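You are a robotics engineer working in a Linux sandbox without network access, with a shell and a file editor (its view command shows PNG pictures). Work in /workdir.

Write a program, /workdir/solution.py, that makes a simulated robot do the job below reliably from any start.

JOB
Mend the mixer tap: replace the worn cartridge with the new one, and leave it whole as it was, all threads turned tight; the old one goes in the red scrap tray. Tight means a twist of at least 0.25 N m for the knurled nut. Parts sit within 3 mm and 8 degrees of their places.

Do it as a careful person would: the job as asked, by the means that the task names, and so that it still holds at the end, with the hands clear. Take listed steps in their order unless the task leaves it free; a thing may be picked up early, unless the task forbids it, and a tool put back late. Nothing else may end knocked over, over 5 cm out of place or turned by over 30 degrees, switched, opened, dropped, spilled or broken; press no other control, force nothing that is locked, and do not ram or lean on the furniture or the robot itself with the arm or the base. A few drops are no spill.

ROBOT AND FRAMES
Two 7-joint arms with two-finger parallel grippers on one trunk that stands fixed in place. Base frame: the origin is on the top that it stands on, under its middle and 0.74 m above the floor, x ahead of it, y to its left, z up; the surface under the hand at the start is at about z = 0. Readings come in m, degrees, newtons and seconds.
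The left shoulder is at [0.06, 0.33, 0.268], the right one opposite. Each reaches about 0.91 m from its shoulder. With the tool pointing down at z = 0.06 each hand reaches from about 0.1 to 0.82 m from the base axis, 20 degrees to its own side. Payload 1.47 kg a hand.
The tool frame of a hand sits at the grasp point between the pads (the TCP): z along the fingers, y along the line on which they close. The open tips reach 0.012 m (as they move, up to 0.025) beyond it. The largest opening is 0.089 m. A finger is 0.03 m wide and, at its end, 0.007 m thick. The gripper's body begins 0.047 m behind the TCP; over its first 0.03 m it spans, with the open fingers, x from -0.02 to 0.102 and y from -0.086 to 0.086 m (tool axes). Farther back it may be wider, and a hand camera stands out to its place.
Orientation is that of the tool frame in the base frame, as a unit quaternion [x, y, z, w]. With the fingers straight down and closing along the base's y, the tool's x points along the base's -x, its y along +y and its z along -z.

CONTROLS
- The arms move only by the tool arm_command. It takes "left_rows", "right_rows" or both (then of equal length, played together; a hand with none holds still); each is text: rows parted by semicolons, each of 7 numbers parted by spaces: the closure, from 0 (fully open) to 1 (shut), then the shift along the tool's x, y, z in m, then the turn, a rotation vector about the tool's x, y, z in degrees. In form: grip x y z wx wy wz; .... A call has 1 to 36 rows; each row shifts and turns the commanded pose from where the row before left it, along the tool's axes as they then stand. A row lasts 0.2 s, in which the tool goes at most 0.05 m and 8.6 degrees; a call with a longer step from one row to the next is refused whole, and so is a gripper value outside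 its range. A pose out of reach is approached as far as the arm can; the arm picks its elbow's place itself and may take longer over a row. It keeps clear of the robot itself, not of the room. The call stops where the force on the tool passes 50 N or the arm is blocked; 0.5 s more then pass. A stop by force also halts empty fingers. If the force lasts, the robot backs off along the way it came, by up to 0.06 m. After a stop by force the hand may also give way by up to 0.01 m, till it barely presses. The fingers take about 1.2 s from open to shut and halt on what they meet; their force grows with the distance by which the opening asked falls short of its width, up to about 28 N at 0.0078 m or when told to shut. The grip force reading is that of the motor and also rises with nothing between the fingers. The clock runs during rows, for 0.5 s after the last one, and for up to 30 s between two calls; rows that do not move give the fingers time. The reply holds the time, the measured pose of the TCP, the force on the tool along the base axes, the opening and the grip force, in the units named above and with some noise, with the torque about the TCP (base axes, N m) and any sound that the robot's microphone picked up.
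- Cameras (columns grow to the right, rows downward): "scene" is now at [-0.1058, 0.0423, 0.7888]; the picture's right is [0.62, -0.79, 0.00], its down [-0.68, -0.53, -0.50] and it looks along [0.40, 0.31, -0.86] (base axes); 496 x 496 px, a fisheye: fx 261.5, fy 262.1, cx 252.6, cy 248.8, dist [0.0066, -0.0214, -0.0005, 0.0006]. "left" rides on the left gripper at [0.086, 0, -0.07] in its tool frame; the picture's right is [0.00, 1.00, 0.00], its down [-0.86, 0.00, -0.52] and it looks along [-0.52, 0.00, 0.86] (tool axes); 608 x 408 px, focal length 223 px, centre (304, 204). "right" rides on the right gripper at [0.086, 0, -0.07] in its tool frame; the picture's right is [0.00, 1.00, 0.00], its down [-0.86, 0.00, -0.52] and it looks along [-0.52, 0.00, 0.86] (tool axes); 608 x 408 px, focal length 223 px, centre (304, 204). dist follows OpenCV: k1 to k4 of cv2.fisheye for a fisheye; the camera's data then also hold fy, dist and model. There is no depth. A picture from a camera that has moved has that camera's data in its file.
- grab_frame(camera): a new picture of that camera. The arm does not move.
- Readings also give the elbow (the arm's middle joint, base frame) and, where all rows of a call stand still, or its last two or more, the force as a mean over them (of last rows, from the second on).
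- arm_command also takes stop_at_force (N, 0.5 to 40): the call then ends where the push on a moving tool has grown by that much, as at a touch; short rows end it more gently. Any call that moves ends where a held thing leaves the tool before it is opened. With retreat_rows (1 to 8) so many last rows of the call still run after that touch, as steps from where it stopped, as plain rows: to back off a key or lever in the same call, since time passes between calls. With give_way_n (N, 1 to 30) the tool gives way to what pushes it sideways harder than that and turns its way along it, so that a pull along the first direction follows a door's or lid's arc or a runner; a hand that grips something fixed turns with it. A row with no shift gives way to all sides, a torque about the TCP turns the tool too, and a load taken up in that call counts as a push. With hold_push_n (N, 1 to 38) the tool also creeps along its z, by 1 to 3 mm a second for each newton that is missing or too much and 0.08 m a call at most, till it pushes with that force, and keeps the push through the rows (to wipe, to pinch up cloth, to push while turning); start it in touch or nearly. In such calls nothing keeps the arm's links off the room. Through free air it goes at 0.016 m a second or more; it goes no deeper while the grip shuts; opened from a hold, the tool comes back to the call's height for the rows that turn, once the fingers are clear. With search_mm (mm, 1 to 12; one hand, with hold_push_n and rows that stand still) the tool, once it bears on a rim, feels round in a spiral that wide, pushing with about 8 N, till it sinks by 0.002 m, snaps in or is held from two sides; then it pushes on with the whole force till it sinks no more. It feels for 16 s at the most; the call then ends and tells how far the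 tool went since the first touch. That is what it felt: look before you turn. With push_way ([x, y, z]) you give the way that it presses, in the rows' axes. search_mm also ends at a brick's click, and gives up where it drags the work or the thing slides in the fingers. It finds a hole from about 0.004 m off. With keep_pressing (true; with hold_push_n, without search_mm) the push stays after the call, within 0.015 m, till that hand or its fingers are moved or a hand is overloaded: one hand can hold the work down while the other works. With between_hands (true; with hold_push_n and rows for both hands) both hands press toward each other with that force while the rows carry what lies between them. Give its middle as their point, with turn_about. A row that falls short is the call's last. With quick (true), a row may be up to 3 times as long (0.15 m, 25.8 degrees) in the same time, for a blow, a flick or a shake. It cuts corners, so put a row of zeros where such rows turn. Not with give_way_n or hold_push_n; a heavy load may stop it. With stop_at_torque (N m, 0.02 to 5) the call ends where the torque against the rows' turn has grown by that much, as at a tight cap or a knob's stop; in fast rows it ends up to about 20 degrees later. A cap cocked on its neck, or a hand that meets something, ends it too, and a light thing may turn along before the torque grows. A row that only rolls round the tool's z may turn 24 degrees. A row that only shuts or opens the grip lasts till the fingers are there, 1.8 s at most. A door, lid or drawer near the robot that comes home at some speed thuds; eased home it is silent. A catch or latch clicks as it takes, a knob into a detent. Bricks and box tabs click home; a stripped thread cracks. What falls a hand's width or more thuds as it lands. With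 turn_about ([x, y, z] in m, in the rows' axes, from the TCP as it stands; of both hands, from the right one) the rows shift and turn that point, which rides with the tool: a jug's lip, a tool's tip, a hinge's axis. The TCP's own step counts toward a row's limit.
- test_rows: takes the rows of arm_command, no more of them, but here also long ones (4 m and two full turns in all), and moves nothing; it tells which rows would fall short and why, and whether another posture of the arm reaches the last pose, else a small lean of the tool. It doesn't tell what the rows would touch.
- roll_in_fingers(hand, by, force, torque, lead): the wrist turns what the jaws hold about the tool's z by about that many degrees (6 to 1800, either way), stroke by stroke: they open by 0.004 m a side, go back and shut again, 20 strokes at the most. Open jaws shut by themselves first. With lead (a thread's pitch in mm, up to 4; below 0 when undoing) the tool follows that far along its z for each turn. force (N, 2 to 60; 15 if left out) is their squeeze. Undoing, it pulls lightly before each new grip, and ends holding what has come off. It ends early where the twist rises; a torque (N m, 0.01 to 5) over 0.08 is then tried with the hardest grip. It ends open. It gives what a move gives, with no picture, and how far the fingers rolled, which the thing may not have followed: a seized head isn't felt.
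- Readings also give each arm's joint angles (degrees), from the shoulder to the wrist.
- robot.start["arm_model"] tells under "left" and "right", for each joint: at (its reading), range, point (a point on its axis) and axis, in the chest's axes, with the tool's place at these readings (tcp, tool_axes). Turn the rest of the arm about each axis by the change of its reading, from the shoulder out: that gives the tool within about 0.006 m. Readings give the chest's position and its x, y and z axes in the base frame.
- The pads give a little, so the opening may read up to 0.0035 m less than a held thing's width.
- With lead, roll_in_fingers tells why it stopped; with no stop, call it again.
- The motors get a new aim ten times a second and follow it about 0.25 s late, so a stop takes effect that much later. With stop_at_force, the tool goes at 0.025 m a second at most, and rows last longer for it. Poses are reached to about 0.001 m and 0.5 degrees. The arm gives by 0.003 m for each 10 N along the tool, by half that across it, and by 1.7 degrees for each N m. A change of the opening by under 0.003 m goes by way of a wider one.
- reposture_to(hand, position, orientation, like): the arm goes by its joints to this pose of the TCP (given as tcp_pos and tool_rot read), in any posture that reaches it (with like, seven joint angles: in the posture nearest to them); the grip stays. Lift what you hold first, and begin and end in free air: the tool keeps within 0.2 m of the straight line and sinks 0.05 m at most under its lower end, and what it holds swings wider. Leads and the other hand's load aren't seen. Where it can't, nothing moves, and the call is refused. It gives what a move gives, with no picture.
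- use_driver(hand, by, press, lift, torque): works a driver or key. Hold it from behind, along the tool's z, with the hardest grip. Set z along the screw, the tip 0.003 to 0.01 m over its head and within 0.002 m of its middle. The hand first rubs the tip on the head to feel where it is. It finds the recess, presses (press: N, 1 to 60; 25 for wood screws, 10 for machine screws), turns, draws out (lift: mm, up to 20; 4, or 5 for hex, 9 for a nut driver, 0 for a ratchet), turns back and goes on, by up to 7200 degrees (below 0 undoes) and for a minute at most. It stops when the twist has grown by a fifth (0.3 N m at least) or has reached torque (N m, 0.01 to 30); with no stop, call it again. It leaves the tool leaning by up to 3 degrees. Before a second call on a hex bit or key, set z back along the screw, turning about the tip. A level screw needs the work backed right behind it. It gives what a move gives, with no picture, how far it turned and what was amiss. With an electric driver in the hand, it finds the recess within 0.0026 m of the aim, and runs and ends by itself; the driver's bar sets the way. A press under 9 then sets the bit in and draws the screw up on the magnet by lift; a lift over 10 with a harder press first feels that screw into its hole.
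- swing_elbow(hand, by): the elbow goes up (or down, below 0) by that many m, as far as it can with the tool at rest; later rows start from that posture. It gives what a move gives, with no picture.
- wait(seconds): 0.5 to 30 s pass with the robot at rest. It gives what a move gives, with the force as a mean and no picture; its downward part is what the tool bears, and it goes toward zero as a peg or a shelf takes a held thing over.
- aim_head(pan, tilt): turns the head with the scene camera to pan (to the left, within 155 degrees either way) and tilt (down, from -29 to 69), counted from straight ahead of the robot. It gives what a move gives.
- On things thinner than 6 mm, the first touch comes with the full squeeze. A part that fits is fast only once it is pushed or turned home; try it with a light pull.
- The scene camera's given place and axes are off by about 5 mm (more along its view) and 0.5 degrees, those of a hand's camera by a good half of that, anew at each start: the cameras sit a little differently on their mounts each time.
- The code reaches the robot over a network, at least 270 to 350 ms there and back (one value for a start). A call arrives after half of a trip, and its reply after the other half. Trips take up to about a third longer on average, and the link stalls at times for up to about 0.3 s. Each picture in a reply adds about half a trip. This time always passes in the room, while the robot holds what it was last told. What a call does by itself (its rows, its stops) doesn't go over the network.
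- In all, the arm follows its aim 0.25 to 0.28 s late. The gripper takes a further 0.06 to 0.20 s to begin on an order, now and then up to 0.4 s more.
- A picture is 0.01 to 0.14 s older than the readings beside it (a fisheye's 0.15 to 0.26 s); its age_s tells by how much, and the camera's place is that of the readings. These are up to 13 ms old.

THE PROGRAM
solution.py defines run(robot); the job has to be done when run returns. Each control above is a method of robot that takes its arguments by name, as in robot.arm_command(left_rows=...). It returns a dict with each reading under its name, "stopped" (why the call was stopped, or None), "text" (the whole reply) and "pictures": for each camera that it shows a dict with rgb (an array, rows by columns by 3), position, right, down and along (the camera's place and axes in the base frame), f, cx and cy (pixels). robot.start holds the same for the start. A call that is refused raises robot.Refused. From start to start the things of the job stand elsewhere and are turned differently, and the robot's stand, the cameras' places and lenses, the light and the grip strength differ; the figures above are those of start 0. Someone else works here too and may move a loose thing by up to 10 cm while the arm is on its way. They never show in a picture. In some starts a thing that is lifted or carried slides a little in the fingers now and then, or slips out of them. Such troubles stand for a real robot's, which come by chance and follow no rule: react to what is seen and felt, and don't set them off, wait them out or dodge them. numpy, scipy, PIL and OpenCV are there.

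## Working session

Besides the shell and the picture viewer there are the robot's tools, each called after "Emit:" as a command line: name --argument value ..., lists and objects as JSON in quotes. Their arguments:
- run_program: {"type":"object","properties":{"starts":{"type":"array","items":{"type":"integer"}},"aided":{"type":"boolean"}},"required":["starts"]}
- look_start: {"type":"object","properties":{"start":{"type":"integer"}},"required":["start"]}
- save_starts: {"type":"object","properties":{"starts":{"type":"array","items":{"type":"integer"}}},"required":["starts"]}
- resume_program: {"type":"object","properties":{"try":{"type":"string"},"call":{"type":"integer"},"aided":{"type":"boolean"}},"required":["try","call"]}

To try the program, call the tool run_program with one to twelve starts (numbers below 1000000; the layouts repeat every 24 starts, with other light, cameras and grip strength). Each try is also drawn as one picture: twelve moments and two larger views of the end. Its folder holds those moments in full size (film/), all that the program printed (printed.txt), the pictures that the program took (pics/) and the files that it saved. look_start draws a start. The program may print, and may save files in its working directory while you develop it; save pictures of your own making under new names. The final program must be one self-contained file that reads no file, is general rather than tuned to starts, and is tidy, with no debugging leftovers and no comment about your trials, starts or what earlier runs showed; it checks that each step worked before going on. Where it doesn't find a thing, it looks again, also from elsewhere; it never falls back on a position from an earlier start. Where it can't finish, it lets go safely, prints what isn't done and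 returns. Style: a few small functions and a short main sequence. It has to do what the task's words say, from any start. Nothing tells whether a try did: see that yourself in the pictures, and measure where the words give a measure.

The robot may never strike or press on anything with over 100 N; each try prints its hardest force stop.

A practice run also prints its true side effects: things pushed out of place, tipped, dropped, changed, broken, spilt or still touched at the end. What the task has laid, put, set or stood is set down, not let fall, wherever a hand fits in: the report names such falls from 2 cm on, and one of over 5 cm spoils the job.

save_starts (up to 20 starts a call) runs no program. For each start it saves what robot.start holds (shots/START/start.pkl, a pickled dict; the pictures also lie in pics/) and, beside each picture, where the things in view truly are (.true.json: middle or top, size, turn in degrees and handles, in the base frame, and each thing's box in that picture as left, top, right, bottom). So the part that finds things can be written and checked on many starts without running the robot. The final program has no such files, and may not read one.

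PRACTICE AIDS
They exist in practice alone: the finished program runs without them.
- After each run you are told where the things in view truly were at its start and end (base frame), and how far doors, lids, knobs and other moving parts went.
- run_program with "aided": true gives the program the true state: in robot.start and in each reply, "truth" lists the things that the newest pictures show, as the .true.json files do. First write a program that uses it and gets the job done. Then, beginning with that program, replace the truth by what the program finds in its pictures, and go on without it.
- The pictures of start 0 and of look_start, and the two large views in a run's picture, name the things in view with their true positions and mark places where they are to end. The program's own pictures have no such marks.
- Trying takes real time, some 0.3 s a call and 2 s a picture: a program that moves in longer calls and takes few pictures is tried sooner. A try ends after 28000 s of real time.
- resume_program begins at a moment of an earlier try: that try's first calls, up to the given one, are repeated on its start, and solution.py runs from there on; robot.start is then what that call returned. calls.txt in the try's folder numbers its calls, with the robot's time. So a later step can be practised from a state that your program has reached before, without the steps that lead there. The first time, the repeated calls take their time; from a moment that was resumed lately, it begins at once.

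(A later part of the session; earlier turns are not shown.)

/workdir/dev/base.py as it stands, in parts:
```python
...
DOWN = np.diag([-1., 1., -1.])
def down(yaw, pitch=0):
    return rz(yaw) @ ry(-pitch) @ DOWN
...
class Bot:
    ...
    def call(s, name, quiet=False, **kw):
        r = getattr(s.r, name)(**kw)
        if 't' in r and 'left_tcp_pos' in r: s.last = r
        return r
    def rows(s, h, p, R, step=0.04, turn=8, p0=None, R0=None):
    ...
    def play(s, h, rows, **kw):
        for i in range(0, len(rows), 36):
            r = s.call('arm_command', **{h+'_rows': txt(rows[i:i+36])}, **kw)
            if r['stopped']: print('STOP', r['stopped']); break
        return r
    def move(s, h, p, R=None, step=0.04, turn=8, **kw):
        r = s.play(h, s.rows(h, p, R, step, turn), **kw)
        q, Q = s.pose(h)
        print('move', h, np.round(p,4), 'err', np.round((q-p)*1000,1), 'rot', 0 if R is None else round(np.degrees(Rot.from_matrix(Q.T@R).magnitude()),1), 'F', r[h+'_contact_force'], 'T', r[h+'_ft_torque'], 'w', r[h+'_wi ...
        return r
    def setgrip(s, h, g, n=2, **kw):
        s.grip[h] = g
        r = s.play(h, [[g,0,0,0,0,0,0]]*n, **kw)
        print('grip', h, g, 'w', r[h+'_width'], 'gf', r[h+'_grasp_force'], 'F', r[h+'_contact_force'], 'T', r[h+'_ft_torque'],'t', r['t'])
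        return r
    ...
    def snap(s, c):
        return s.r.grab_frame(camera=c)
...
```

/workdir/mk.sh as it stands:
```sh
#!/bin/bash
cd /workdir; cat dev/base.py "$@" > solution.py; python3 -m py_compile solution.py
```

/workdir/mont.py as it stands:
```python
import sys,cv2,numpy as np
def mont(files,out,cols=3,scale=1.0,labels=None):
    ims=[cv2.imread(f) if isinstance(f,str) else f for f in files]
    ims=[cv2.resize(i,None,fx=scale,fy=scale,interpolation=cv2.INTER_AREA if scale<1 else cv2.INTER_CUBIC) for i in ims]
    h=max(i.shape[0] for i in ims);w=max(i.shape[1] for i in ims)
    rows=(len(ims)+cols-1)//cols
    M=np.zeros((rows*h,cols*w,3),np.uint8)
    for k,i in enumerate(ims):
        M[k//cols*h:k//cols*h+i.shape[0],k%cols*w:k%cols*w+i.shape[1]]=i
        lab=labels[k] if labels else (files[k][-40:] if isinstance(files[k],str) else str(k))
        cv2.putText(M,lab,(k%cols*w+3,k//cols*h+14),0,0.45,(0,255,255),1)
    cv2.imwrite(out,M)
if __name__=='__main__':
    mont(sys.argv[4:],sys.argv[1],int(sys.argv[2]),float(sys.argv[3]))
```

```bash
cd /workdir; ls -R runs/004_start20; head -c 2500 runs/004_start20/printed.txt; cat runs/004_start20/calls.txt | cut -c1-200
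```

```text
runs/004_start20:
calls.txt
film
film.png
pics
printed.txt
solution.py

runs/004_start20/film:
00_0s.png
01_0s.png
02_6s.png
03_6s.png
04_12s.png
05_12s.png
06_19s.png
07_19s.png
08_26s.png
09_26s.png
10_29s.png
11_29s.png

runs/004_start20/pics:
000_left.json
000_left.png
000_right.json
000_right.png
000_scene.json
000_scene.png
003_left.json
003_left.png
006_left.json
006_left.png
008_left.json
008_left.png
010_left.json
010_left.png
013_left.json
013_left.png
015_left.json
015_left.png
017_left.json
017_left.png
021_left.json
021_left.png
023_left.json
023_left.png
026_left.json
026_left.png
028_left.json
028_left.png
/workdir/runs/004_start20 True
[{'name': 'new cartridge', 'centre': [0.311, 0.219, 0.035], 'size': [0.035, 0.035, 0.069], 'yaw': 67.0, 'tilt': 0, 'foot_top_z': [0.0, 0.069]}, {'name': 'tap handle', 'centre': [0.185, -0.002, 0.15], 'size': [0.099, 0.036, 0.034], 'yaw': -90.0, 'tilt': 3, 'foot_top_z': [0.13, 0.17]}, {'name': 'trim dome', 'centre': [0.185, 0.03, 0.117], 'size': [0.054, 0.054, 0.028], 'yaw': -90.0, 'tilt': 0, 'foot_top_z': [0.103, 0.131]}, {'name': 'leaflet', 'centre': [0.533, 0.043, 0.133], 'size': [0.42, 0.193, 0.265], 'yaw': -109.0, 'tilt': 0, 'foot_top_z': [0.0, 0.265]}]
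move right [ 0.37 -0.4   0.4 ] err [ 2.3 -0.3  1. ] rot 0 F [-0.3, -0.1, -0.2] T [-0.02, 0.0, -0.02] w 0.0889 t 1.6
move left [0.4001 0.0888 0.2716] err [ 0.3 -0.9  0.1] rot 0.2 F [0.4, 0.1, -0.4] T [0.0, -0.01, 0.0] w 0.0889 t 3.5
taken dict_keys(['stopped', 'text', 'taken', 'truth', 'pictures'])
t: 3.5
left_tcp_pos: [0.4004, 0.0879, 0.2717]
left_tool_rot: [0.161, 0.952, -0.044, 0.255]
left_contact_force: [0.4, 0.1, -0.4]
left_ft_torque: [0.0, -0.01, 0.0]
left_width: 0.0889
left_grasp_force: 0.0
left_joint angles: [39.4, -30.6, -0.9, 148.8, -17.7, 34.4, -148.4]
left_elbow: [-0.0181, 0.3953, 0.5453]
right_tcp_pos: [0.3725, -0.4004, 0.4008]
right_tool_rot: [0.0, 1.0, 0.0, 0.0]
right_contact_force: [0.0, 0.1, -1.5]
right_ft_torque: [0.0, -0.03, 0.01]
right_width: 0.0889
right_grasp_force: 0.1
right_joint angles: [67.0, -51.7, -41.8, 112.1, -33.3, 108.0, -153.5]
right_elbow: [0.0146, -0.5357, 0.4833]
left joints allow a turn about the tool's z of: [60.0, -360.0]
chest position: [-0.0, 0.0001, 0.2679]
chest axes: [[1.0, 0.0, 0.0], [0.0, 1.0, 0.0], [0.0, 0.0, 1.0]]
head pan, tilt: [-4.9, 46.5] dict_keys(['stopped', 'text', 't', 'left_tcp_pos', 'left_tool_rot', 'left_contact_force', 'left_ft_torque', 'left_width', 'left_grasp_force', 'left_joint angles', 'left_elbow', 'right_tcp_pos', 'right_tool_rot', 'right_contact_force', 'right_ft_torque', 'right_width', 'right_grasp_force', 'right_joint angles', 'right_elbow', "left joints allow a turn about the tool's z of", 'chest position', 'chest axes', 'head pan, tilt', 'truth', 'pictures']) dict_keys([])
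move left [0.5546 0.1731 0.276 ] err [0.4 1.5 0. ] rot 0.3 F [-0.1, -0.5, 0.1] T [0.01, 0.03, 0.01] w 0.0889 t 5.9
move left [0.512  0.1877 0.171 ] err [ 0.9 -0.9  0.1] rot 0.3 F [-0.7, -0.6, 0.3] T [0.0, 0.02, 0.03] w 0.0889 t 7.8
move left [0.5123 0.0501 0.276 ] err [-2.8  1.4 -0.4] rot 0.1 F [-0.5, 0.4, 0.0] T [0.02, 0.01, -0.01] w1 1.6 s arm_command
2 3.5 s arm_command
3 3.8 s grab_frame
4 5.9 s arm_command
5 6.2 s grab_frame
6 7.8 s arm_command
7 8.1 s grab_frame
8 10.2 s arm_command
9 10.5 s grab_frame
10 12.1 s arm_command
11 12.4 s grab_frame
12 14.3 s arm_command
13 14.6 s grab_frame
14 16.2 s arm_command
15 16.5 s grab_frame
16 18.8 s arm_command
17 20.6 s arm_command
18 20.9 s grab_frame
19 22.1 s arm_command
20 22.4 s grab_frame
21 25.8 s arm_command
22 26.1 s grab_frame
23 28.4 s arm_command
24 28.7 s grab_frame
```

View /workdir/runs/004_start20/film.png

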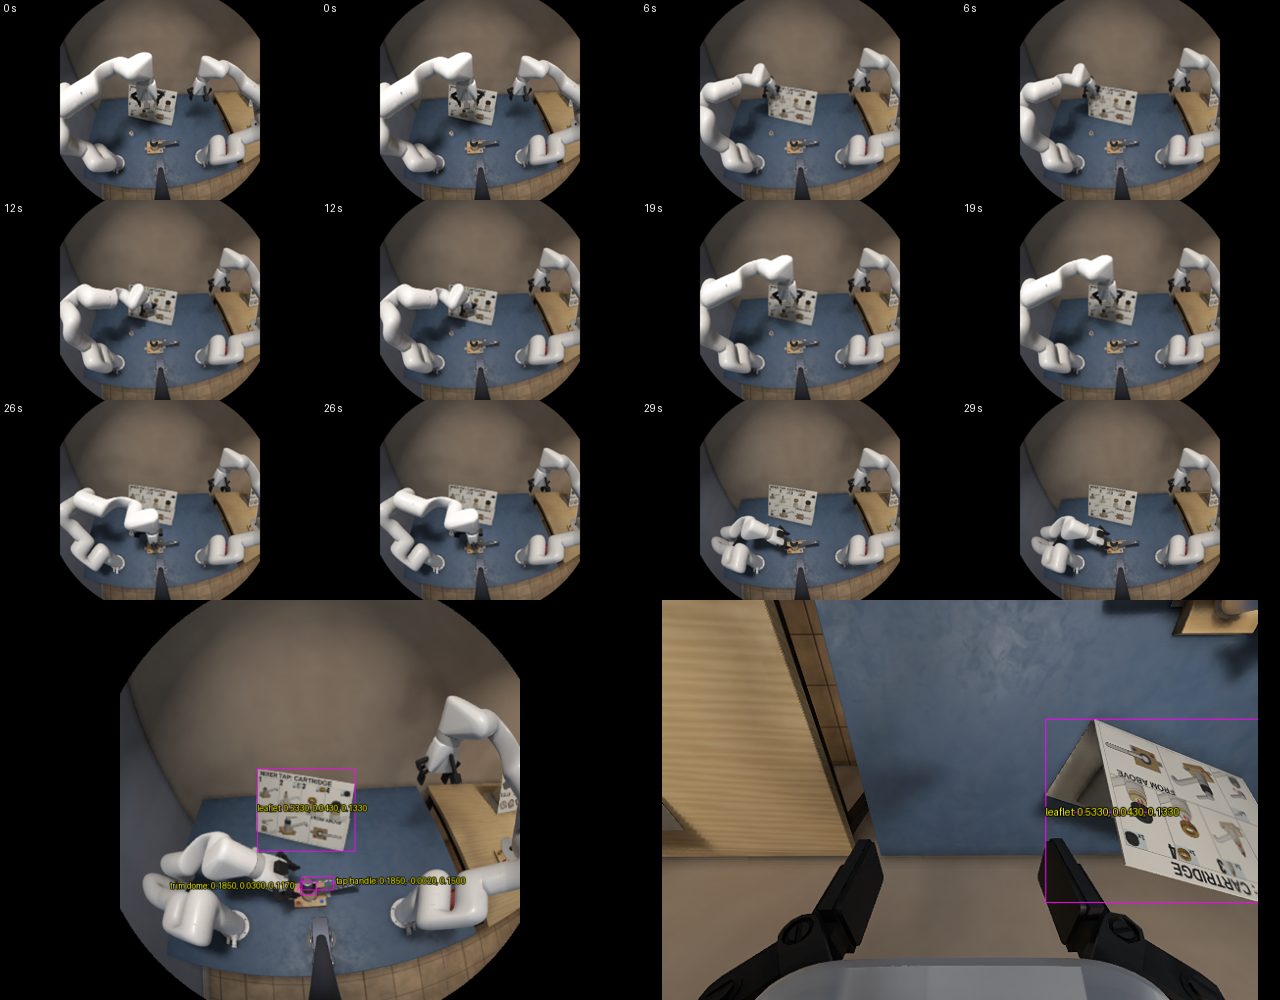

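```bash
cd /workdir; python3 -c "
import cv2
from mont import mont
d='runs/004_start20/pics/'
im=[cv2.imread(d+'%03d_left.png'%i)[::-1,::-1].copy() for i in (3,6,8,10,13,15,17)]
cv2.imwrite('v/a.png',cv2.resize(im[0],None,fx=2.5,fy=2.5,interpolation=cv2.INTER_CUBIC))
mont(im[1:],'v/m.png',2,1.5)
mont([d+'%03d_left.png'%i for i in (21,23,26,28)],'v/b.png',2,1.5)
"
```

```text
(no output)
```

View /workdir/v/a.png

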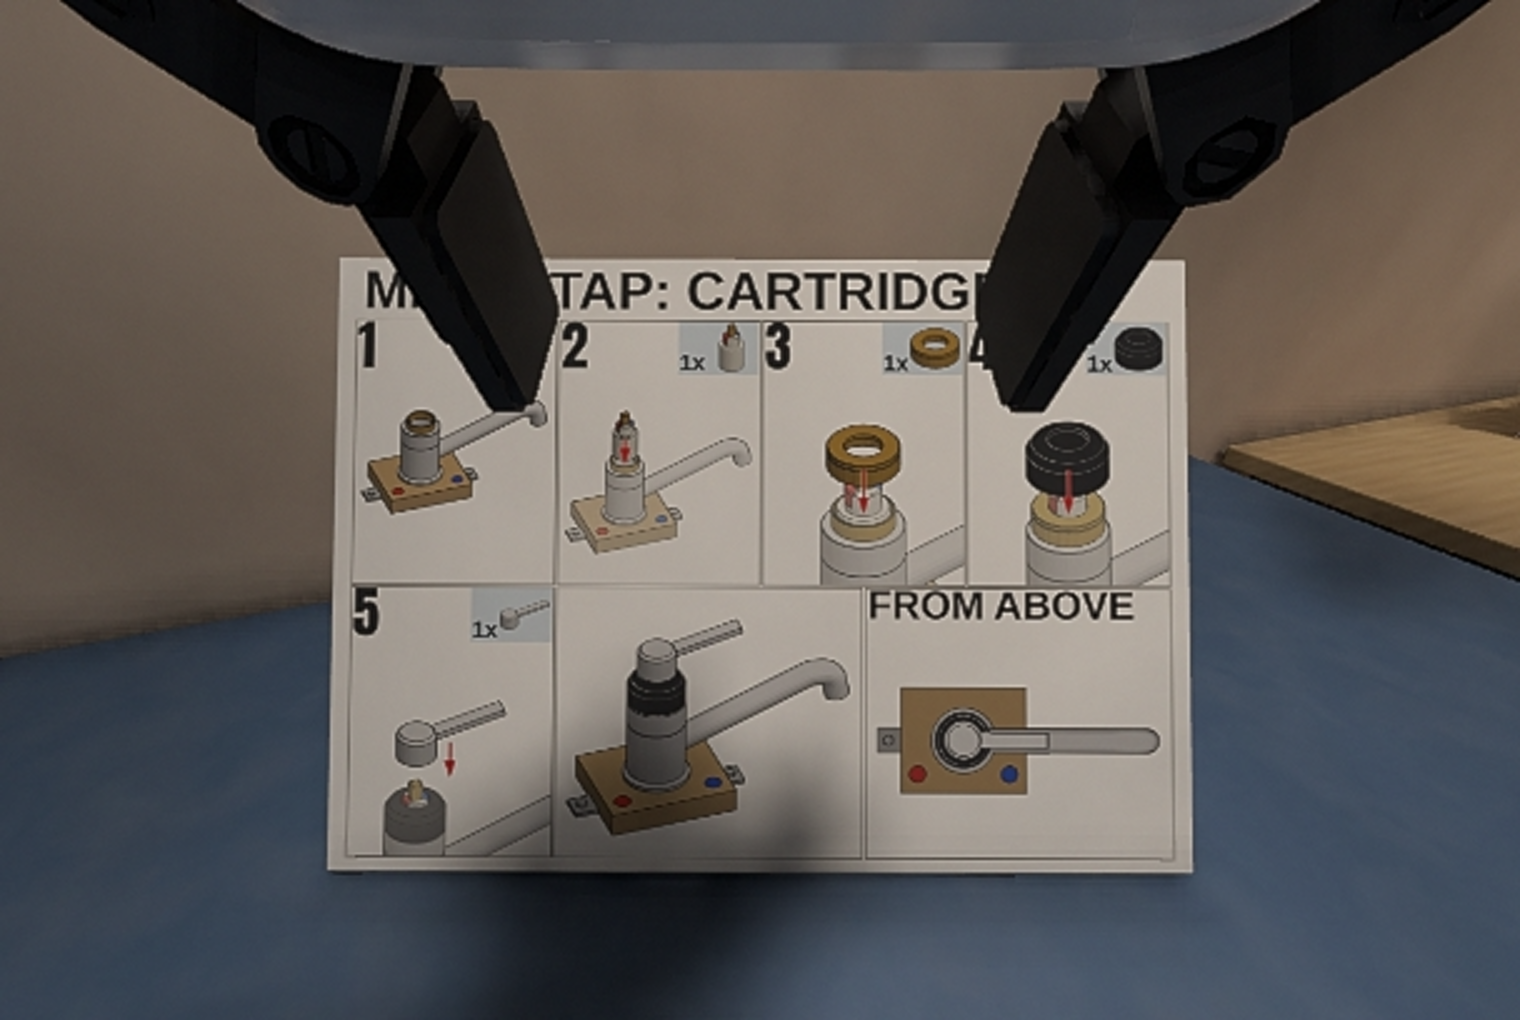

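View /workdir/v/m.png

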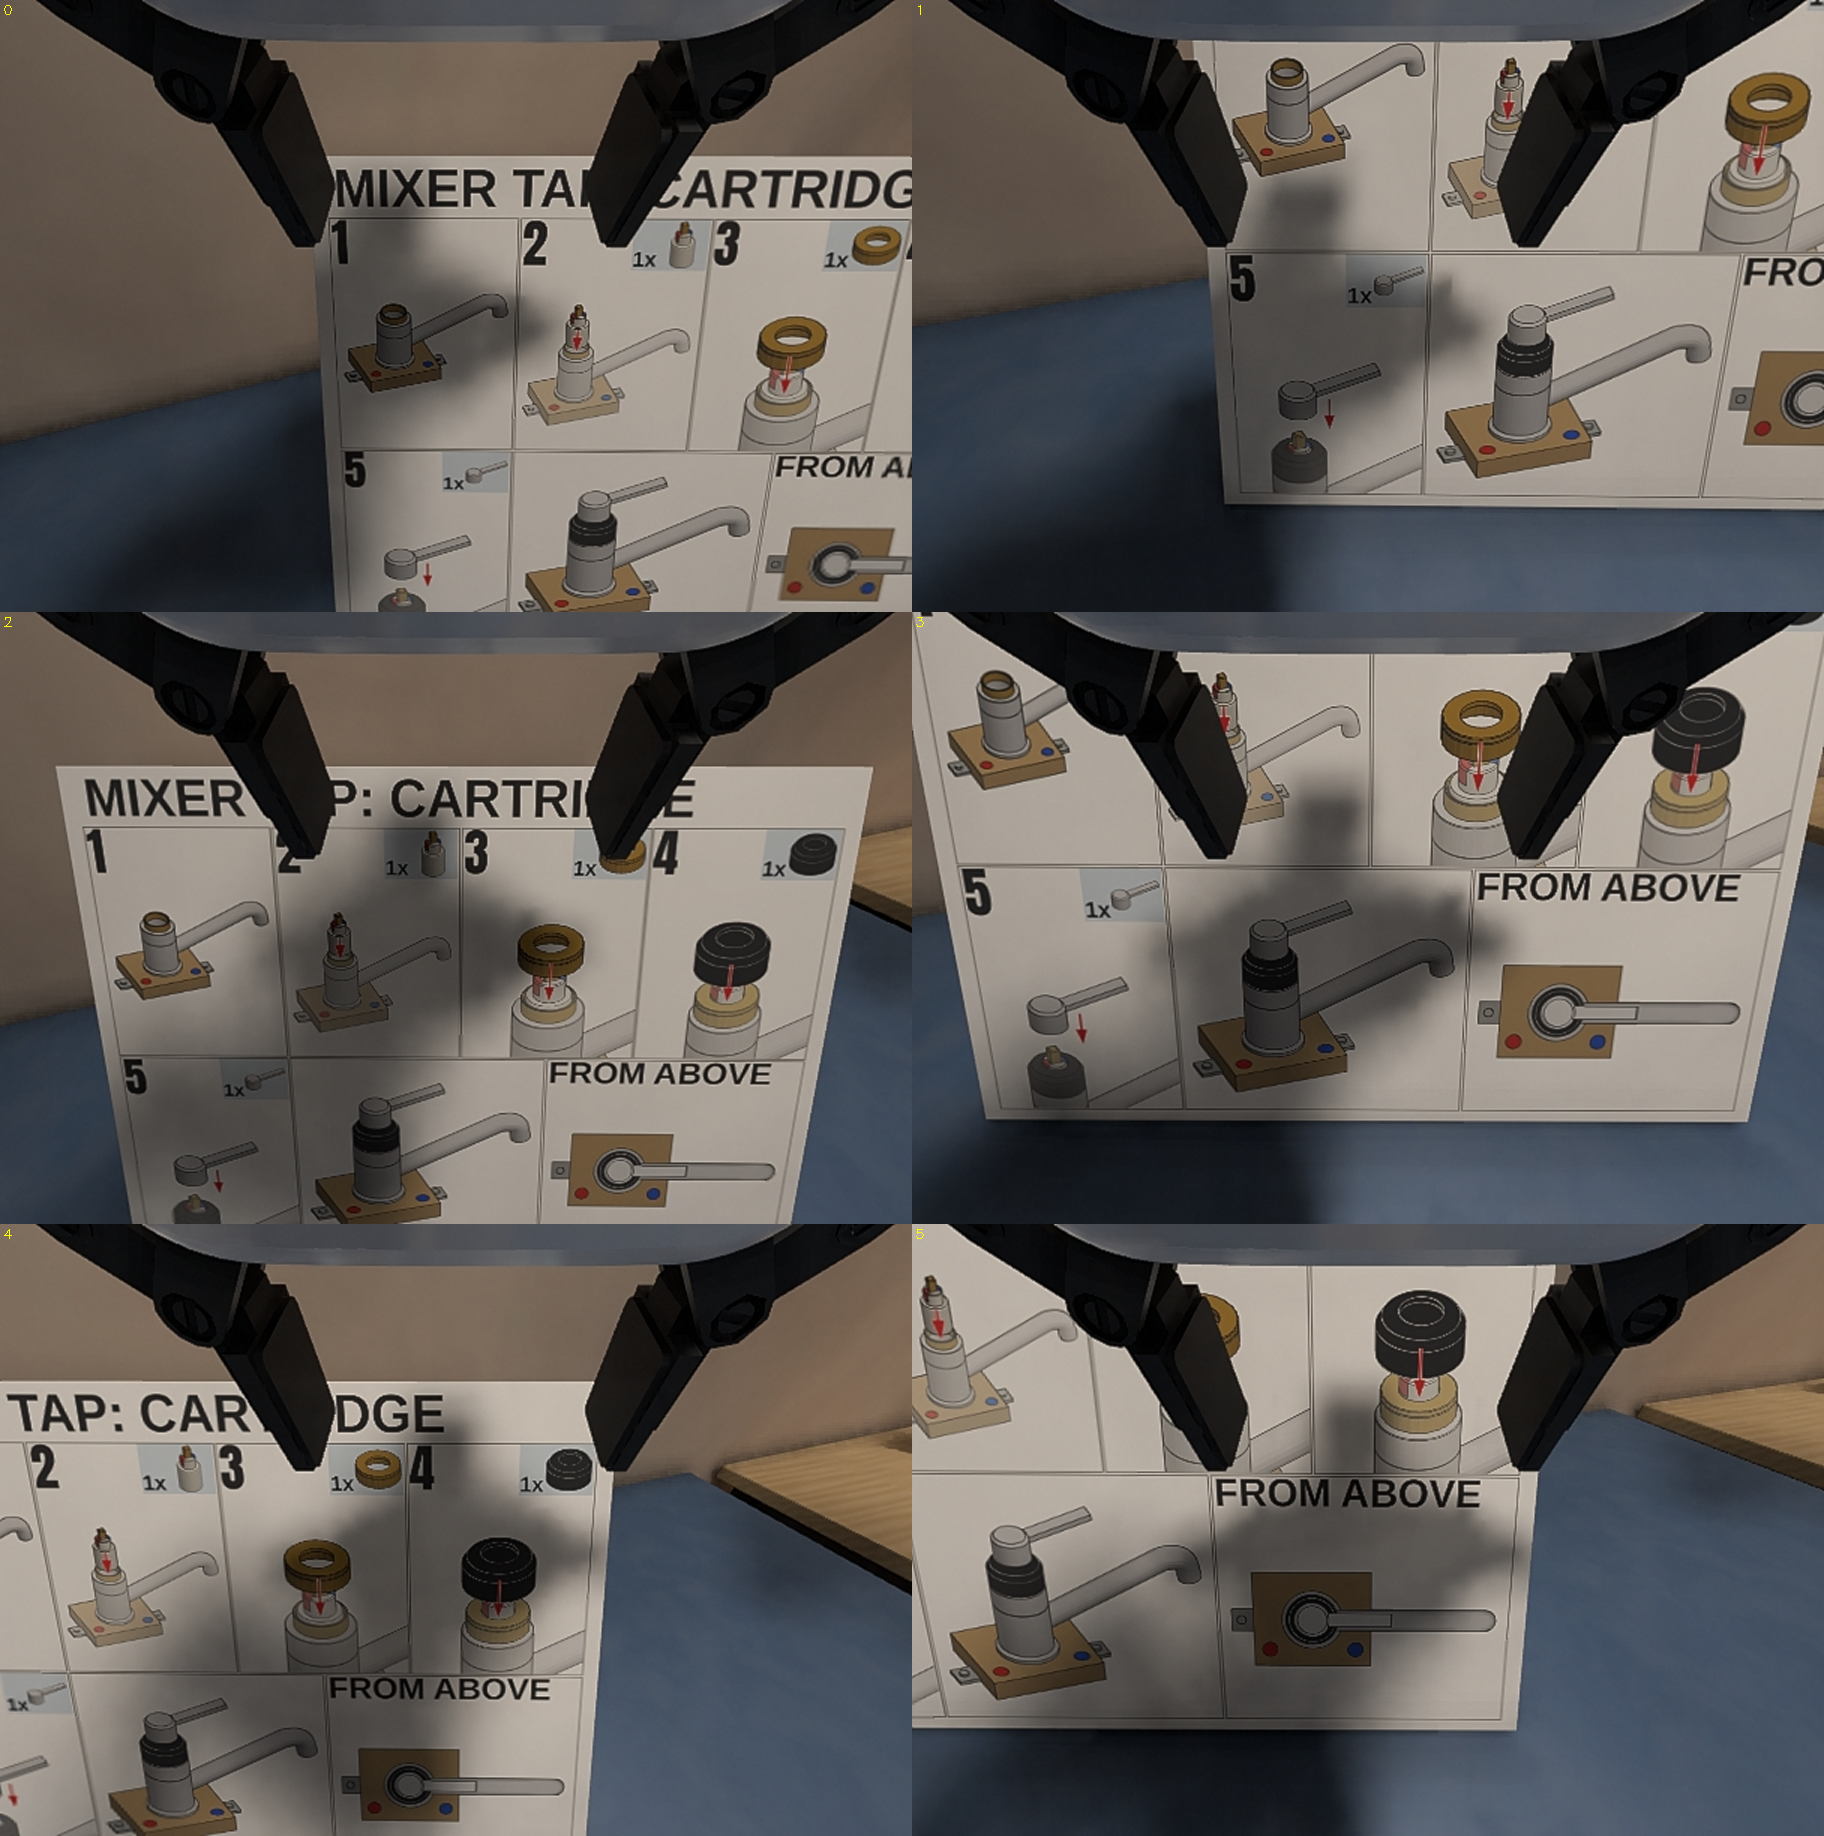

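View /workdir/v/b.png

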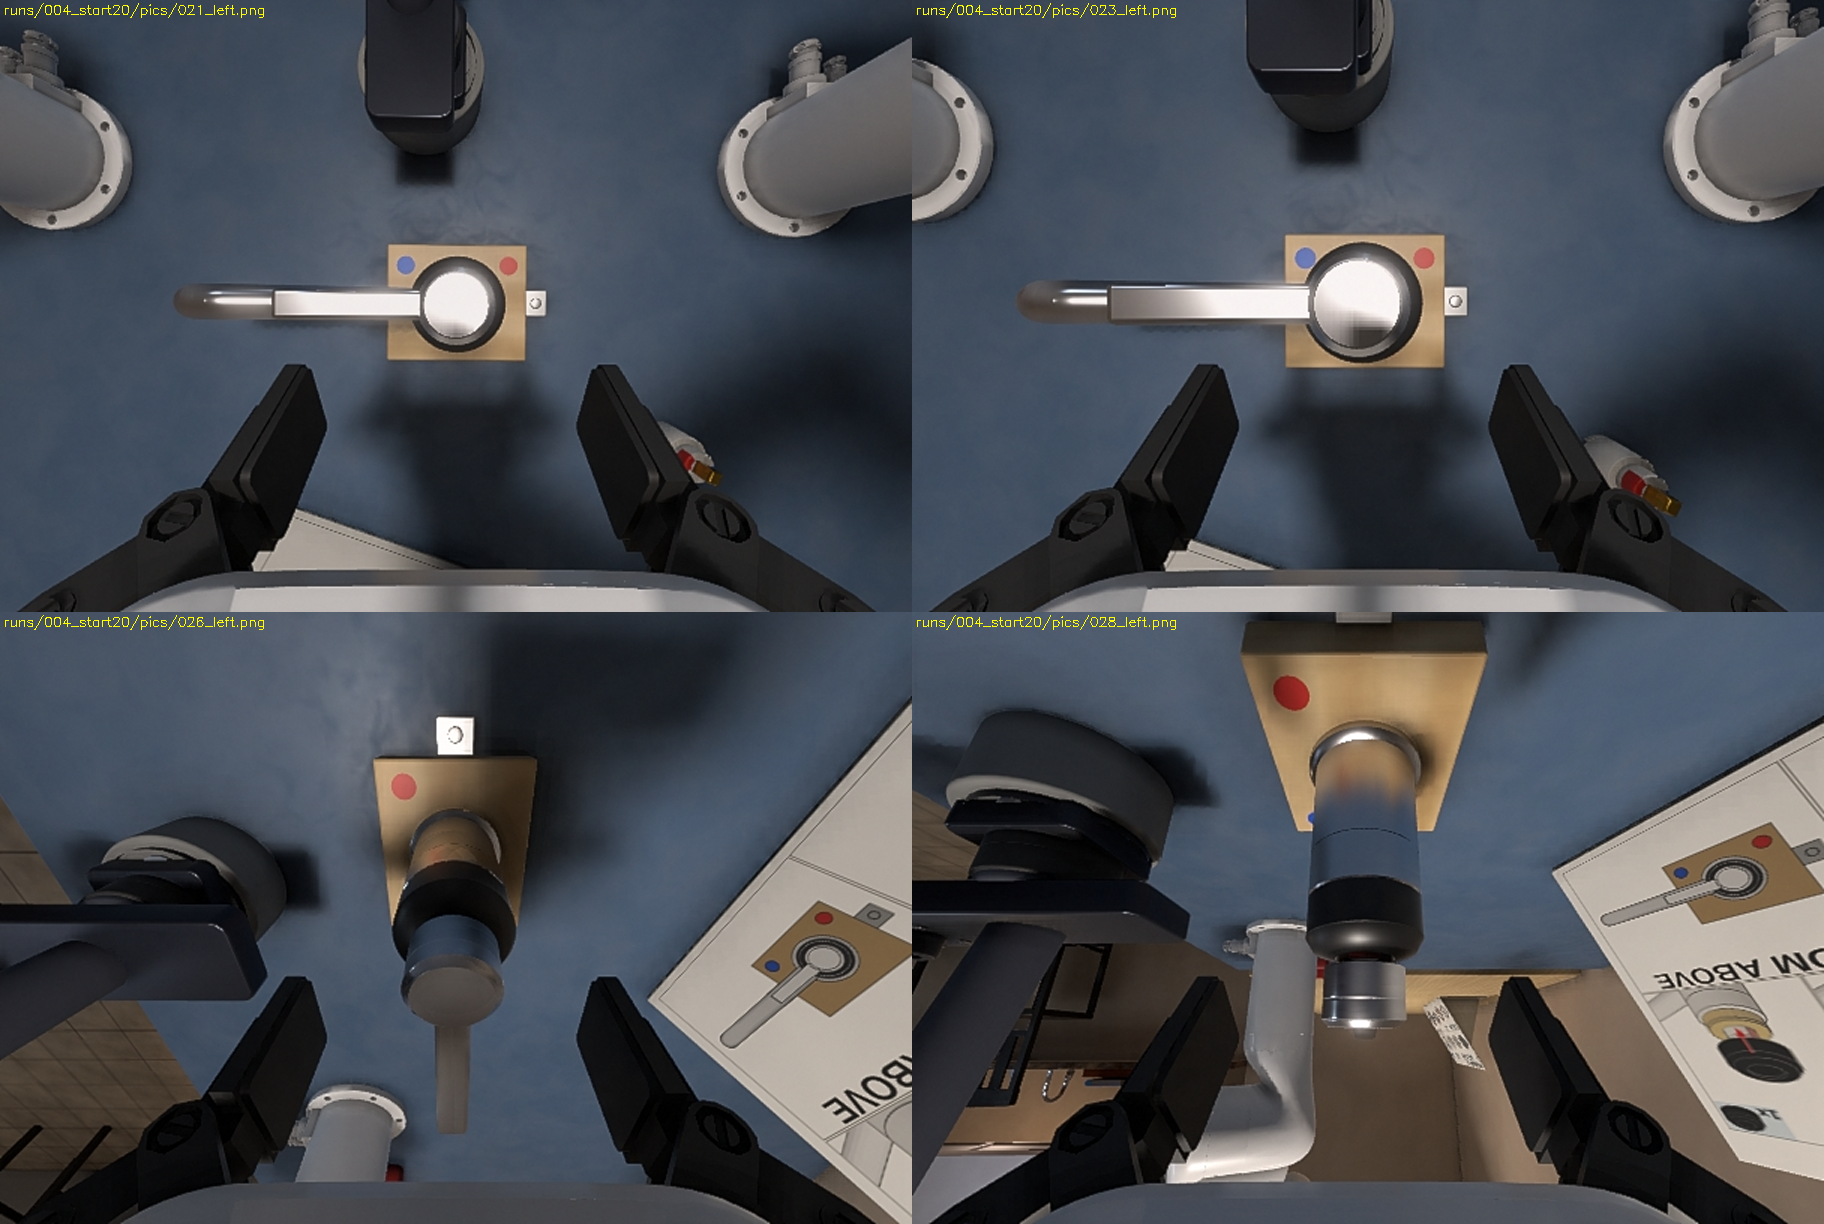

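```bash
cd /workdir; cat > dev/e2.py <<'E'
def run(robot):
    b = Bot(robot); h='left'
    T = np.array([0.58,0.065,0])
    b.move(h, T+[0,0,0.25], down(0))
    for k in range(2):
        r=b.call('wait', seconds=0.5); print(r['left_tcp_pos'], r['left_tool_rot'])
    for d in ([0.02,0,0],[-0.02,0,0],[0,0.02,0],[0,-0.02,0],[0,0,0],[0,0,0],[0.001,0,0],[0.001,0,0],[0.001,0,0],[-0.001,0,0],[-0.001,0,0],[-0.001,0,0],[0,0,0.02],[0,0,-0.02],[0,0.001,0],[0,0.001,0],[0,-0.001,0],[0,-0.001,0]):
        r=b.play(h,[[0,*d,0,0,0]]); print(d, r['left_tcp_pos'], r['left_tool_rot'])
    b.move(h, T+[0,0,0.2], down(0))
    b.snap(h)
    b.move(h, T+[0,0,0.162], down(0))
    b.move(h, T+[0,0,0.162], down(0))
    b.snap(h)
    r=b.setgrip(h,1,1); print(r['text'])
    b.snap(h)
    for k in range(10):
        r=b.play(h,[[1,0,0,-0.002,0,0,0]]); print(r['left_tcp_pos'], r['left_contact_force'], r['left_ft_torque'], r['left_width'], r['stopped'], [l for l in r['text'].split('\n') if 'sound' in l or 'hear' in l])
    r=b.play(h,[[1,0,0,-0.01,0,0,0]]*3); print(r['text'])
    print(b.snap(h)['truth'])
E
./mk.sh dev/e2.py
```

```text
(no output)
```

Emit:
run_program --starts '[1]' --aided true

```text
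start 1: the program ran to its end; ended at 44 s after 40 calls; force stops 0; side effects: mt lever is still touched; picture: runs/005_start1/film.png
truly, at the start (base frame, m): new cartridge middle [0.654, 0.209, 0.035], turned -145.0 degrees; tap handle middle [0.548, 0.065, 0.15], turned -180.0 degrees; trim dome middle [0.58, 0.065, 0.117], turned 180.0 degrees; scrap top [0.02, 0.195, 0.004], turned 176.0 degrees; leaflet middle [0.606, -0.14, 0.133], turned -160.0 degrees
truly, at the end (base frame, m): new cartridge middle [0.654, 0.209, 0.035], turned -145.0 degrees; tap handle middle [0.547, 0.065, 0.2], turned 180.0 degrees; trim dome middle [0.58, 0.065, 0.117], turned 180.0 degrees; worn cartridge middle [0.58, 0.065, 0.115], turned 180.0 degrees; scrap top [0.02, 0.195, 0.004], turned 176.0 degrees; leaflet middle [0.606, -0.14, 0.133], turned -160.0 degrees
.3, -18.1, 4.3, 110.9, 1.3, 87.2, -133.7]
right_elbow: [0.0294, -0.3561, 0.5661]
left joints allow a turn about the tool's z of: [10.0, -50.0]
chest position: [0.0, 0.0002, 0.268]
chest axes: [[1.0, 0.0, 0.0], [0.0, 1.0, 0.0], [0.0, 0.0, 1.0]]
head pan, tilt: [22.2, 55.6]
[0.5796, 0.0653, 0.1631] [-0.1, -0.5, -0.3] [0.0, 0.0, -0.02] 0.0359 None []
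[0.5798, 0.0653, 0.1652] [0.2, -0.6, -1.4] [0.01, 0.0, 0.0] 0.0359 None []
[0.5796, 0.0654, 0.1672] [0.1, 0.5, -0.5] [-0.04, -0.06, 0.04] 0.0359 None []
[0.5794, 0.0652, 0.169] [-0.4, -0.1, -1.4] [0.02, -0.02, 0.02] 0.0359 None []
[0.5797, 0.0653, 0.171] [0.0, 1.0, -1.5] [0.0, -0.02, -0.02] 0.0359 None []
[0.5795, 0.0652, 0.1725] [0.1, -0.3, -1.0] [0.02, -0.03, 0.01] 0.0359 None []
[0.5796, 0.0654, 0.1753] [0.6, -0.2, -0.5] [0.01, -0.01, -0.02] 0.0359 None []
[0.5793, 0.0655, 0.1762] [-0.3, -0.4, -0.9] [-0.02, 0.0, 0.02] 0.0359 None []
[0.5795, 0.0652, 0.1787] [0.0, 0.6, -0.8] [-0.02, 0.0, 0.01] 0.0359 None []
[0.5797, 0.0653, 0.181] [0.2, -0.3, -1.8] [0.01, -0.02, -0.02] 0.0359 None []
t: 43.4
left_tcp_pos: [0.5791, 0.0652, 0.2116]
left_tool_rot: [-0.001, 1.0, 0.0, -0.001]
left_contact_force: [-0.3, 0.1, -1.0]
left_ft_torque: [0.02, 0.01, 0.03]
left_width: 0.0359
left_grasp_force: 27.2
left_joint angles: [67.9, 32.9, -53.7, 88.9, 27.4, 72.3, -169.8]
left_elbow: [0.1689, 0.1729, 0.4969]
right_tcp_pos: [0.3167, -0.0486, 0.3762]
right_tool_rot: [0.0, 1.0, 0.0, 0.0]
right_contact_force: [-0.4, -0.6, -0.6]
right_ft_torque: [0.01, 0.01, -0.01]
right_width: 0.0887
right_grasp_force: 0.2
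right_joint angles: [42.3, -18.1, 4.3, 110.9, 1.3, 87.2, -133.7]
right_elbow: [0.0294, -0.3561, 0.5661]
left joints allow a turn about the tool's z of: [10.0, -110.0]
chest position: [0.0, 0.0002, 0.268]
chest axes: [[1.0, 0.0, 0.0], [0.0, 1.0, 0.0], [0.0, 0.0, 1.0]]
head pan, tilt: [22.2, 55.6]
[{'name': 'new cartridge', 'centre': [0.654, 0.209, 0.035], 'size': [0.035, 0.035, 0.069], 'yaw': -145.0, 'tilt': 0, 'foot_top_z': [0.0, 0.069]}, {'name': 'tap handle', 'centre': [0.547, 0.065, 0.201], 'size': [0.099, 0.036, 0.034], 'yaw': 180.0, 'tilt': 3, 'foot_top_z': [0.181, 0.22]}, {'name': 'trim dome', 'centre': [0.58, 0.065, 0.117], 'size': [0.054, 0.054, 0.028], 'yaw': 180.0, 'tilt': 0, 'foot_top_z': [0.103, 0.131]}, {'name': 'scrap', 'top': [0.02, 0.195, 0.004], 'size': [0.124, 0.094], 'yaw': 176.0}, {'name': 'leaflet', 'centre': [0.606, -0.14, 0.133], 'size': [0.42, 0.193, 0.265], 'yaw': -160.0, 'tilt': 0, 'foot_top_z': [0.0, 0.265]}]
```

```bash
cd /workdir; head -36 runs/005_start1/printed.txt | cut -c1-200; python3 mont.py v/m.png 2 1.2 $(ls runs/005_start1/pics/*left.png | tail -4)
```

```text
move left [0.58  0.065 0.25 ] err [ 1.8 -1.7  1.4] rot 0.3 F [0.5, -0.8, 0.7] T [0.0, -0.01, 0.01] w 0.089 t 2.1
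[0.5813, 0.063, 0.251] [0.0, 1.0, 0.0, 0.001]
[0.5813, 0.063, 0.251] [0.0, 1.0, 0.0, 0.001]
[0.02, 0, 0] [0.5606, 0.064, 0.2504] [-0.001, 1.0, 0.0, 0.001]
[-0.02, 0, 0] [0.5798, 0.0646, 0.25] [0.0, 1.0, 0.0, 0.0]
[0, 0.02, 0] [0.579, 0.0846, 0.2499] [0.0, 1.0, 0.0, 0.0]
[0, -0.02, 0] [0.5798, 0.0659, 0.2506] [-0.001, 1.0, 0.001, 0.001]
[0, 0, 0] [0.5799, 0.0651, 0.25] [0.0, 1.0, 0.0, 0.001]
[0, 0, 0] [0.5799, 0.065, 0.25] [0.0, 1.0, 0.0, 0.001]
[0.001, 0, 0] [0.5792, 0.0645, 0.25] [0.0, 1.0, 0.0, 0.001]
[0.001, 0, 0] [0.5778, 0.0651, 0.2509] [0.0, 1.0, 0.0, 0.001]
[0.001, 0, 0] [0.5762, 0.0658, 0.251] [-0.001, 1.0, 0.0, 0.001]
[-0.001, 0, 0] [0.5777, 0.0653, 0.2506] [0.0, 1.0, 0.0, 0.001]
[-0.001, 0, 0] [0.5787, 0.0652, 0.2504] [0.0, 1.0, 0.0, 0.0]
[-0.001, 0, 0] [0.5801, 0.0646, 0.2503] [0.0, 1.0, 0.0, 0.0]
[0, 0, 0.02] [0.5791, 0.0641, 0.2299] [0.0, 1.0, 0.0, 0.001]
[0, 0, -0.02] [0.5791, 0.0651, 0.2502] [-0.001, 1.0, 0.0, 0.001]
[0, 0.001, 0] [0.5789, 0.0662, 0.2505] [0.0, 1.0, 0.0, 0.001]
[0, 0.001, 0] [0.5796, 0.0677, 0.2498] [0.0, 1.0, 0.0, 0.001]
[0, -0.001, 0] [0.5798, 0.0668, 0.2498] [0.0, 1.0, 0.0, 0.0]
[0, -0.001, 0] [0.5804, 0.0654, 0.2511] [0.0, 1.0, 0.0, 0.001]
move left [0.58  0.065 0.2  ] err [-0.4 -0.3 -2.6] rot 0.3 F [-0.4, 0.6, -0.3] T [0.0, 0.0, -0.05] w 0.089 t 25.1
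move left [0.58  0.065 0.162] err [ 0.7 -0.3  2.1] rot 0.2 F [0.0, -0.5, 0.1] T [-0.01, 0.0, 0.03] w 0.089 t 26.7
move left [0.58  0.065 0.162] err [-0.3  1.1 -0.5] rot 0.2 F [-0.7, 0.6, -1.0] T [-0.01, 0.01, -0.01] w 0.089 t 27.8
grip left 1 w 0.0359 gf 27.3 F [0.8, -0.1, -0.3] T [0.02, -0.04, 0.02] t 30.9
t: 30.9
left_tcp_pos: [0.5796, 0.0653, 0.1613]
left_tool_rot: [-0.002, 1.0, -0.001, -0.001]
left_contact_force: [0.8, -0.1, -0.3]
left_mean force: [0.14, -0.24, 0.19]
left_ft_torque: [0.02, -0.04, 0.02]
left_width: 0.0359
left_grasp_force: 27.3
left_joint angles: [67.4, 35.7, -51.7, 93.4, 30.2, 65.9, -171.6]
left_elbow: [0.1725, 0.1624, 0.4873]
right_tcp_pos: [0.3167, -0.0486, 0.3763]
```

View /workdir/v/m.png

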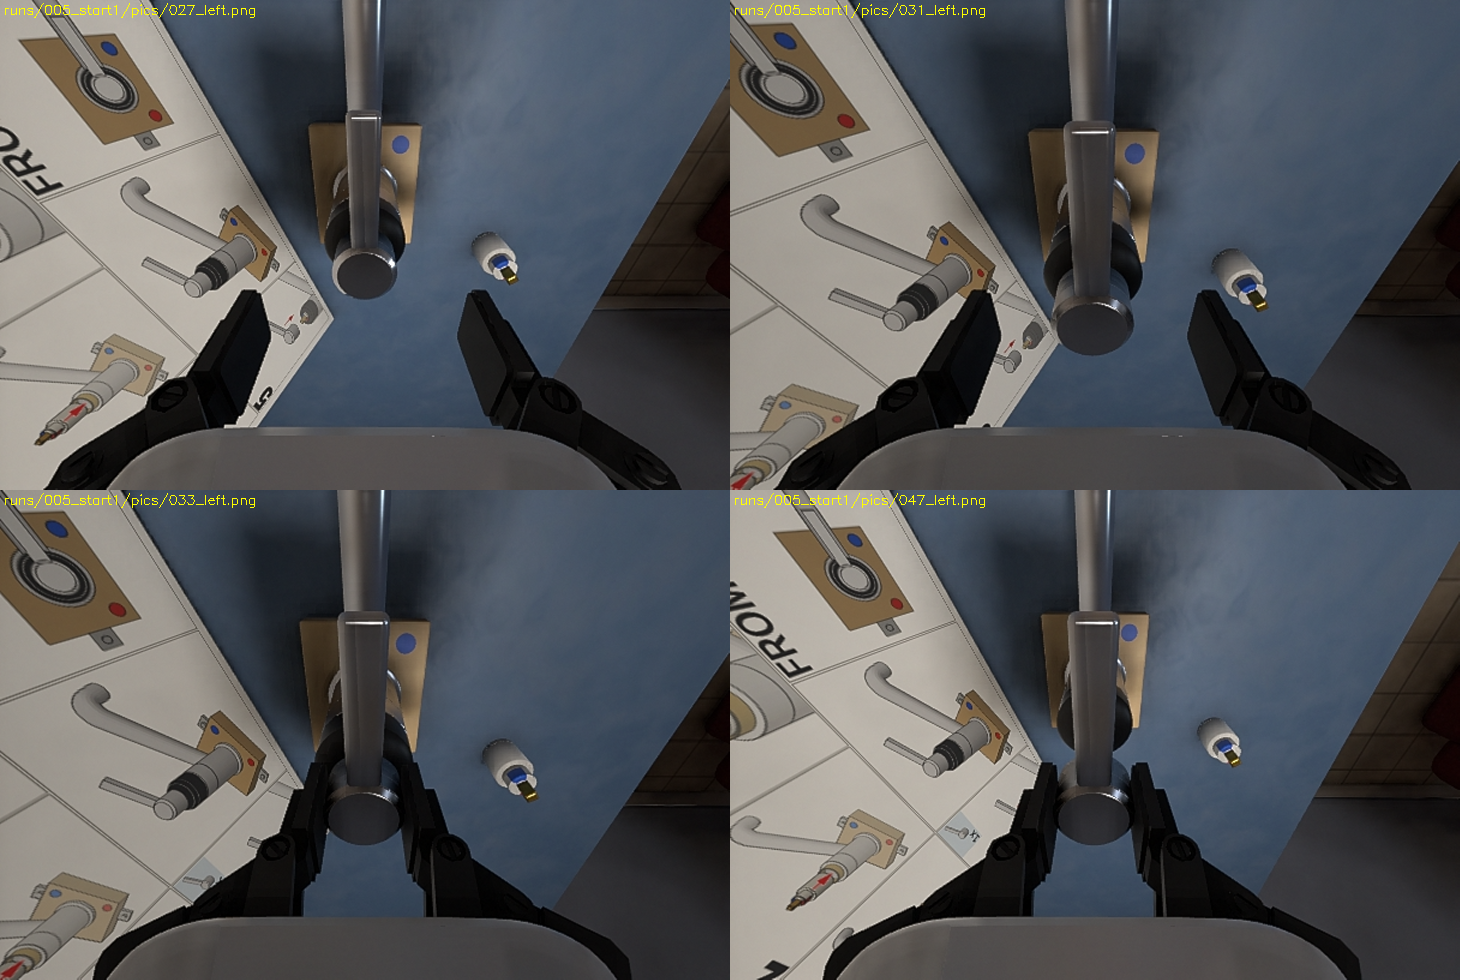

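```bash
cd /workdir; python3 - <<'E'
s=open('dev/base.py').read()
s=s.replace("""    def move(s, h, p, R=None, step=0.04, turn=8, **kw):
        r = s.play(h, s.rows(h, p, R, step, turn), **kw)""","""    def move(s, h, p, R=None, step=0.04, turn=8, settle=3, **kw):
        r = s.play(h, s.rows(h, p, R, step, turn)+[[s.grip[h],0,0,0,0,0,0]]*settle, **kw)""")
s=s.replace("'t', r['t'])","'t', r['t'], 'J', r[h+'_joint angles'], extra(r))")
s+='''
def extra(r):
    return [l for l in r['text'].split('\\n') if not l.startswith(('t:','left_','right_','chest','head'))]
def show(r,h):
    print(h, r[h+'_tcp_pos'], np.round(Rot.from_matrix(Rot.from_quat(r[h+'_tool_rot']).as_matrix()@DOWN).as_rotvec(degrees=True),1), 'F', r.get(h+'_mean force', r[h+'_contact_force']), 'T', r[h+'_ft_torque'], 'w', r[h+'_width'], 'gf', r[h+'_grasp_force'], 'J7', r[h+'_joint angles'][6], 't', r['t'], r['stopped'], extra(r))
def ptruth(r):
    for t in r.get('truth', []):
        if t['name'] not in ('leaflet','scrap'): print('   ', t['name'], t.get('centre'), t['size'], t['yaw'], t.get('tilt'), t.get('foot_top_z'))
'''
open('dev/base.py','w').write(s)
E
cat > dev/e3.py <<'E'
def run(robot):
    b = Bot(robot); h='left'
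    T = np.array([0.58,0.065,0])
    b.move(h, T+[0,0,0.23], down(0))
    b.move(h, [0.45,0.22,0.23], down(0))
    b.move(h, [0.45,0.22,0.05], down(0))
    b.move(h, [0.45,0.22,0.02], down(0), stop_at_force=3, settle=0, step=0.003)
    ptruth(b.snap(h))
    b.setgrip(h,0.3,1)
    ptruth(b.snap(h))
    b.grip[h]=0
    b.move(h, [0.45,0.22,0.1], down(0))
    ptruth(b.snap(h))
    b.move(h, [0.45,0.22,0.23], down(0))
    b.move(h, T+[0,0,0.2], down(-40))
    ptruth(b.snap(h))
    b.move(h, T+[0,0,0.128], down(-40))
    ptruth(b.snap(h))
    b.setgrip(h,1,1)
    b.snap(h)
    for k in range(5):
        r=b.play(h,[[1,0,0,-0.001,0,0,0]]+[[1,0,0,0,0,0,0]]*2); show(r,h)
    ptruth(b.snap(h))
E
./mk.sh dev/e3.py; tail -3 runs/005_start1/calls.txt
```

```text
38 42.0 s arm_command
39 43.4 s arm_command
40 43.8 s grab_frame
```

Emit:
resume_program --try "005_start1" --call 39 --aided true

```text
start 1: the program ran to its end; ended at 75 s after 22 calls; force stops 0; side effects: mt dome is still touched; picture: runs/006_start1/film.png
truly, at the start (base frame, m): new cartridge middle [0.654, 0.209, 0.035], turned -145.0 degrees; tap handle middle [0.548, 0.065, 0.15], turned -180.0 degrees; trim dome middle [0.58, 0.065, 0.117], turned 180.0 degrees; scrap top [0.02, 0.195, 0.004], turned 176.0 degrees; leaflet middle [0.606, -0.14, 0.133], turned -160.0 degrees
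truly, at the end (base frame, m): new cartridge middle [0.654, 0.209, 0.035], turned -145.0 degrees; tap handle middle [0.42, 0.221, 0.017], turned 180.0 degrees; knurled nut middle [0.58, 0.065, 0.113], turned -180.0 degrees; trim dome middle [0.58, 0.064, 0.121], turned -180.0 degrees; worn cartridge middle [0.58, 0.065, 0.115], turned 180.0 degrees; scrap top [0.02, 0.195, 0.004], turned 176.0 degrees; leaflet middle [0.606, -0.14, 0.133], turned -160.0 degrees
t [0.58, 0.065, 0.113] [0.048, 0.048, 0.016] -180.0 0 [0.105, 0.121]
    trim dome [0.58, 0.065, 0.117] [0.054, 0.054, 0.028] 180.0 0 [0.103, 0.131]
    worn cartridge [0.58, 0.065, 0.115] [0.035, 0.035, 0.069] 180.0 0 [0.08, 0.149]
move left [0.58  0.065 0.128] err [ 1.4 -0.1  0.7] rot 0.3 F [0.0, -0.3, 0.1] T [0.02, 0.02, 0.03] w 0.0887 t 63.9 J [156.7, -51.8, -110.4, 93.4, -50.7, 71.9, -163.4] ["left joints allow a turn about the tool's z of: [20.0, -350.0]"]
    new cartridge [0.654, 0.209, 0.035] [0.035, 0.035, 0.069] -145.0 0 [0.0, 0.069]
    tap handle [0.42, 0.221, 0.017] [0.099, 0.036, 0.034] 180.0 0 [0.0, 0.034]
    knurled nut [0.58, 0.065, 0.113] [0.048, 0.048, 0.016] -180.0 0 [0.105, 0.121]
    trim dome [0.58, 0.065, 0.117] [0.054, 0.054, 0.028] 180.0 0 [0.103, 0.131]
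    worn cartridge [0.58, 0.065, 0.115] [0.035, 0.035, 0.069] 180.0 0 [0.08, 0.149]
grip left 1 w 0.0537 gf 26.4 F [-0.5, 0.0, -0.5] T [-0.01, 0.01, 0.01] t 66.9 J [156.6, -51.8, -110.3, 93.6, -50.8, 71.7, -163.2] ["left joints allow a turn about the tool's z of: [20.0, -350.0]"]
left [0.5809, 0.0644, 0.1289] [ -0.2  -0.1 -39.9] F [-2.15, -0.11, 0.29] T [-0.09, 0.03, 0.07] w 0.0537 gf 26.8 J7 -163.3 t 68.8 None ["left joints allow a turn about the tool's z of: [20.0, -350.0]"]
left [0.5809, 0.0644, 0.1289] [ -0.5   0.  -39.9] F [-2.31, -1.08, -1.68] T [-0.13, 0.08, 0.05] w 0.0537 gf 27.3 J7 -163.4 t 70.3 None ["left joints allow a turn about the tool's z of: [20.0, -350.0]"]
left [0.5813, 0.0639, 0.1319] [ -0.1   0.  -39.9] F [-1.87, 1.62, -0.31] T [0.04, 0.02, -0.03] w 0.0537 gf 26.7 J7 -163.3 t 71.7 None ["left joints allow a turn about the tool's z of: [20.0, -350.0]", 'heard: pop']
left [0.5812, 0.0638, 0.132] [ -0.1   0.  -39.9] F [-1.24, 2.83, -0.8] T [0.02, 0.02, -0.02] w 0.0537 gf 27.5 J7 -163.4 t 73.2 None ["left joints allow a turn about the tool's z of: [20.0, -350.0]"]
left [0.5813, 0.0636, 0.1327] [ -0.1   0.  -39.9] F [-1.32, 2.33, -1.61] T [0.0, 0.01, 0.0] w 0.0537 gf 27.2 J7 -163.4 t 74.7 None ["left joints allow a turn about the tool's z of: [20.0, -350.0]"]
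    new cartridge [0.654, 0.209, 0.035] [0.035, 0.035, 0.069] -145.0 0 [0.0, 0.069]
    tap handle [0.42, 0.221, 0.017] [0.099, 0.036, 0.034] 180.0 0 [0.0, 0.034]
    knurled nut [0.58, 0.065, 0.113] [0.048, 0.048, 0.016] -180.0 0 [0.105, 0.121]
    trim dome [0.58, 0.064, 0.121] [0.054, 0.054, 0.028] -180.0 0 [0.107, 0.135]
    worn cartridge [0.58, 0.065, 0.115] [0.035, 0.035, 0.069] 180.0 0 [0.08, 0.149]
```

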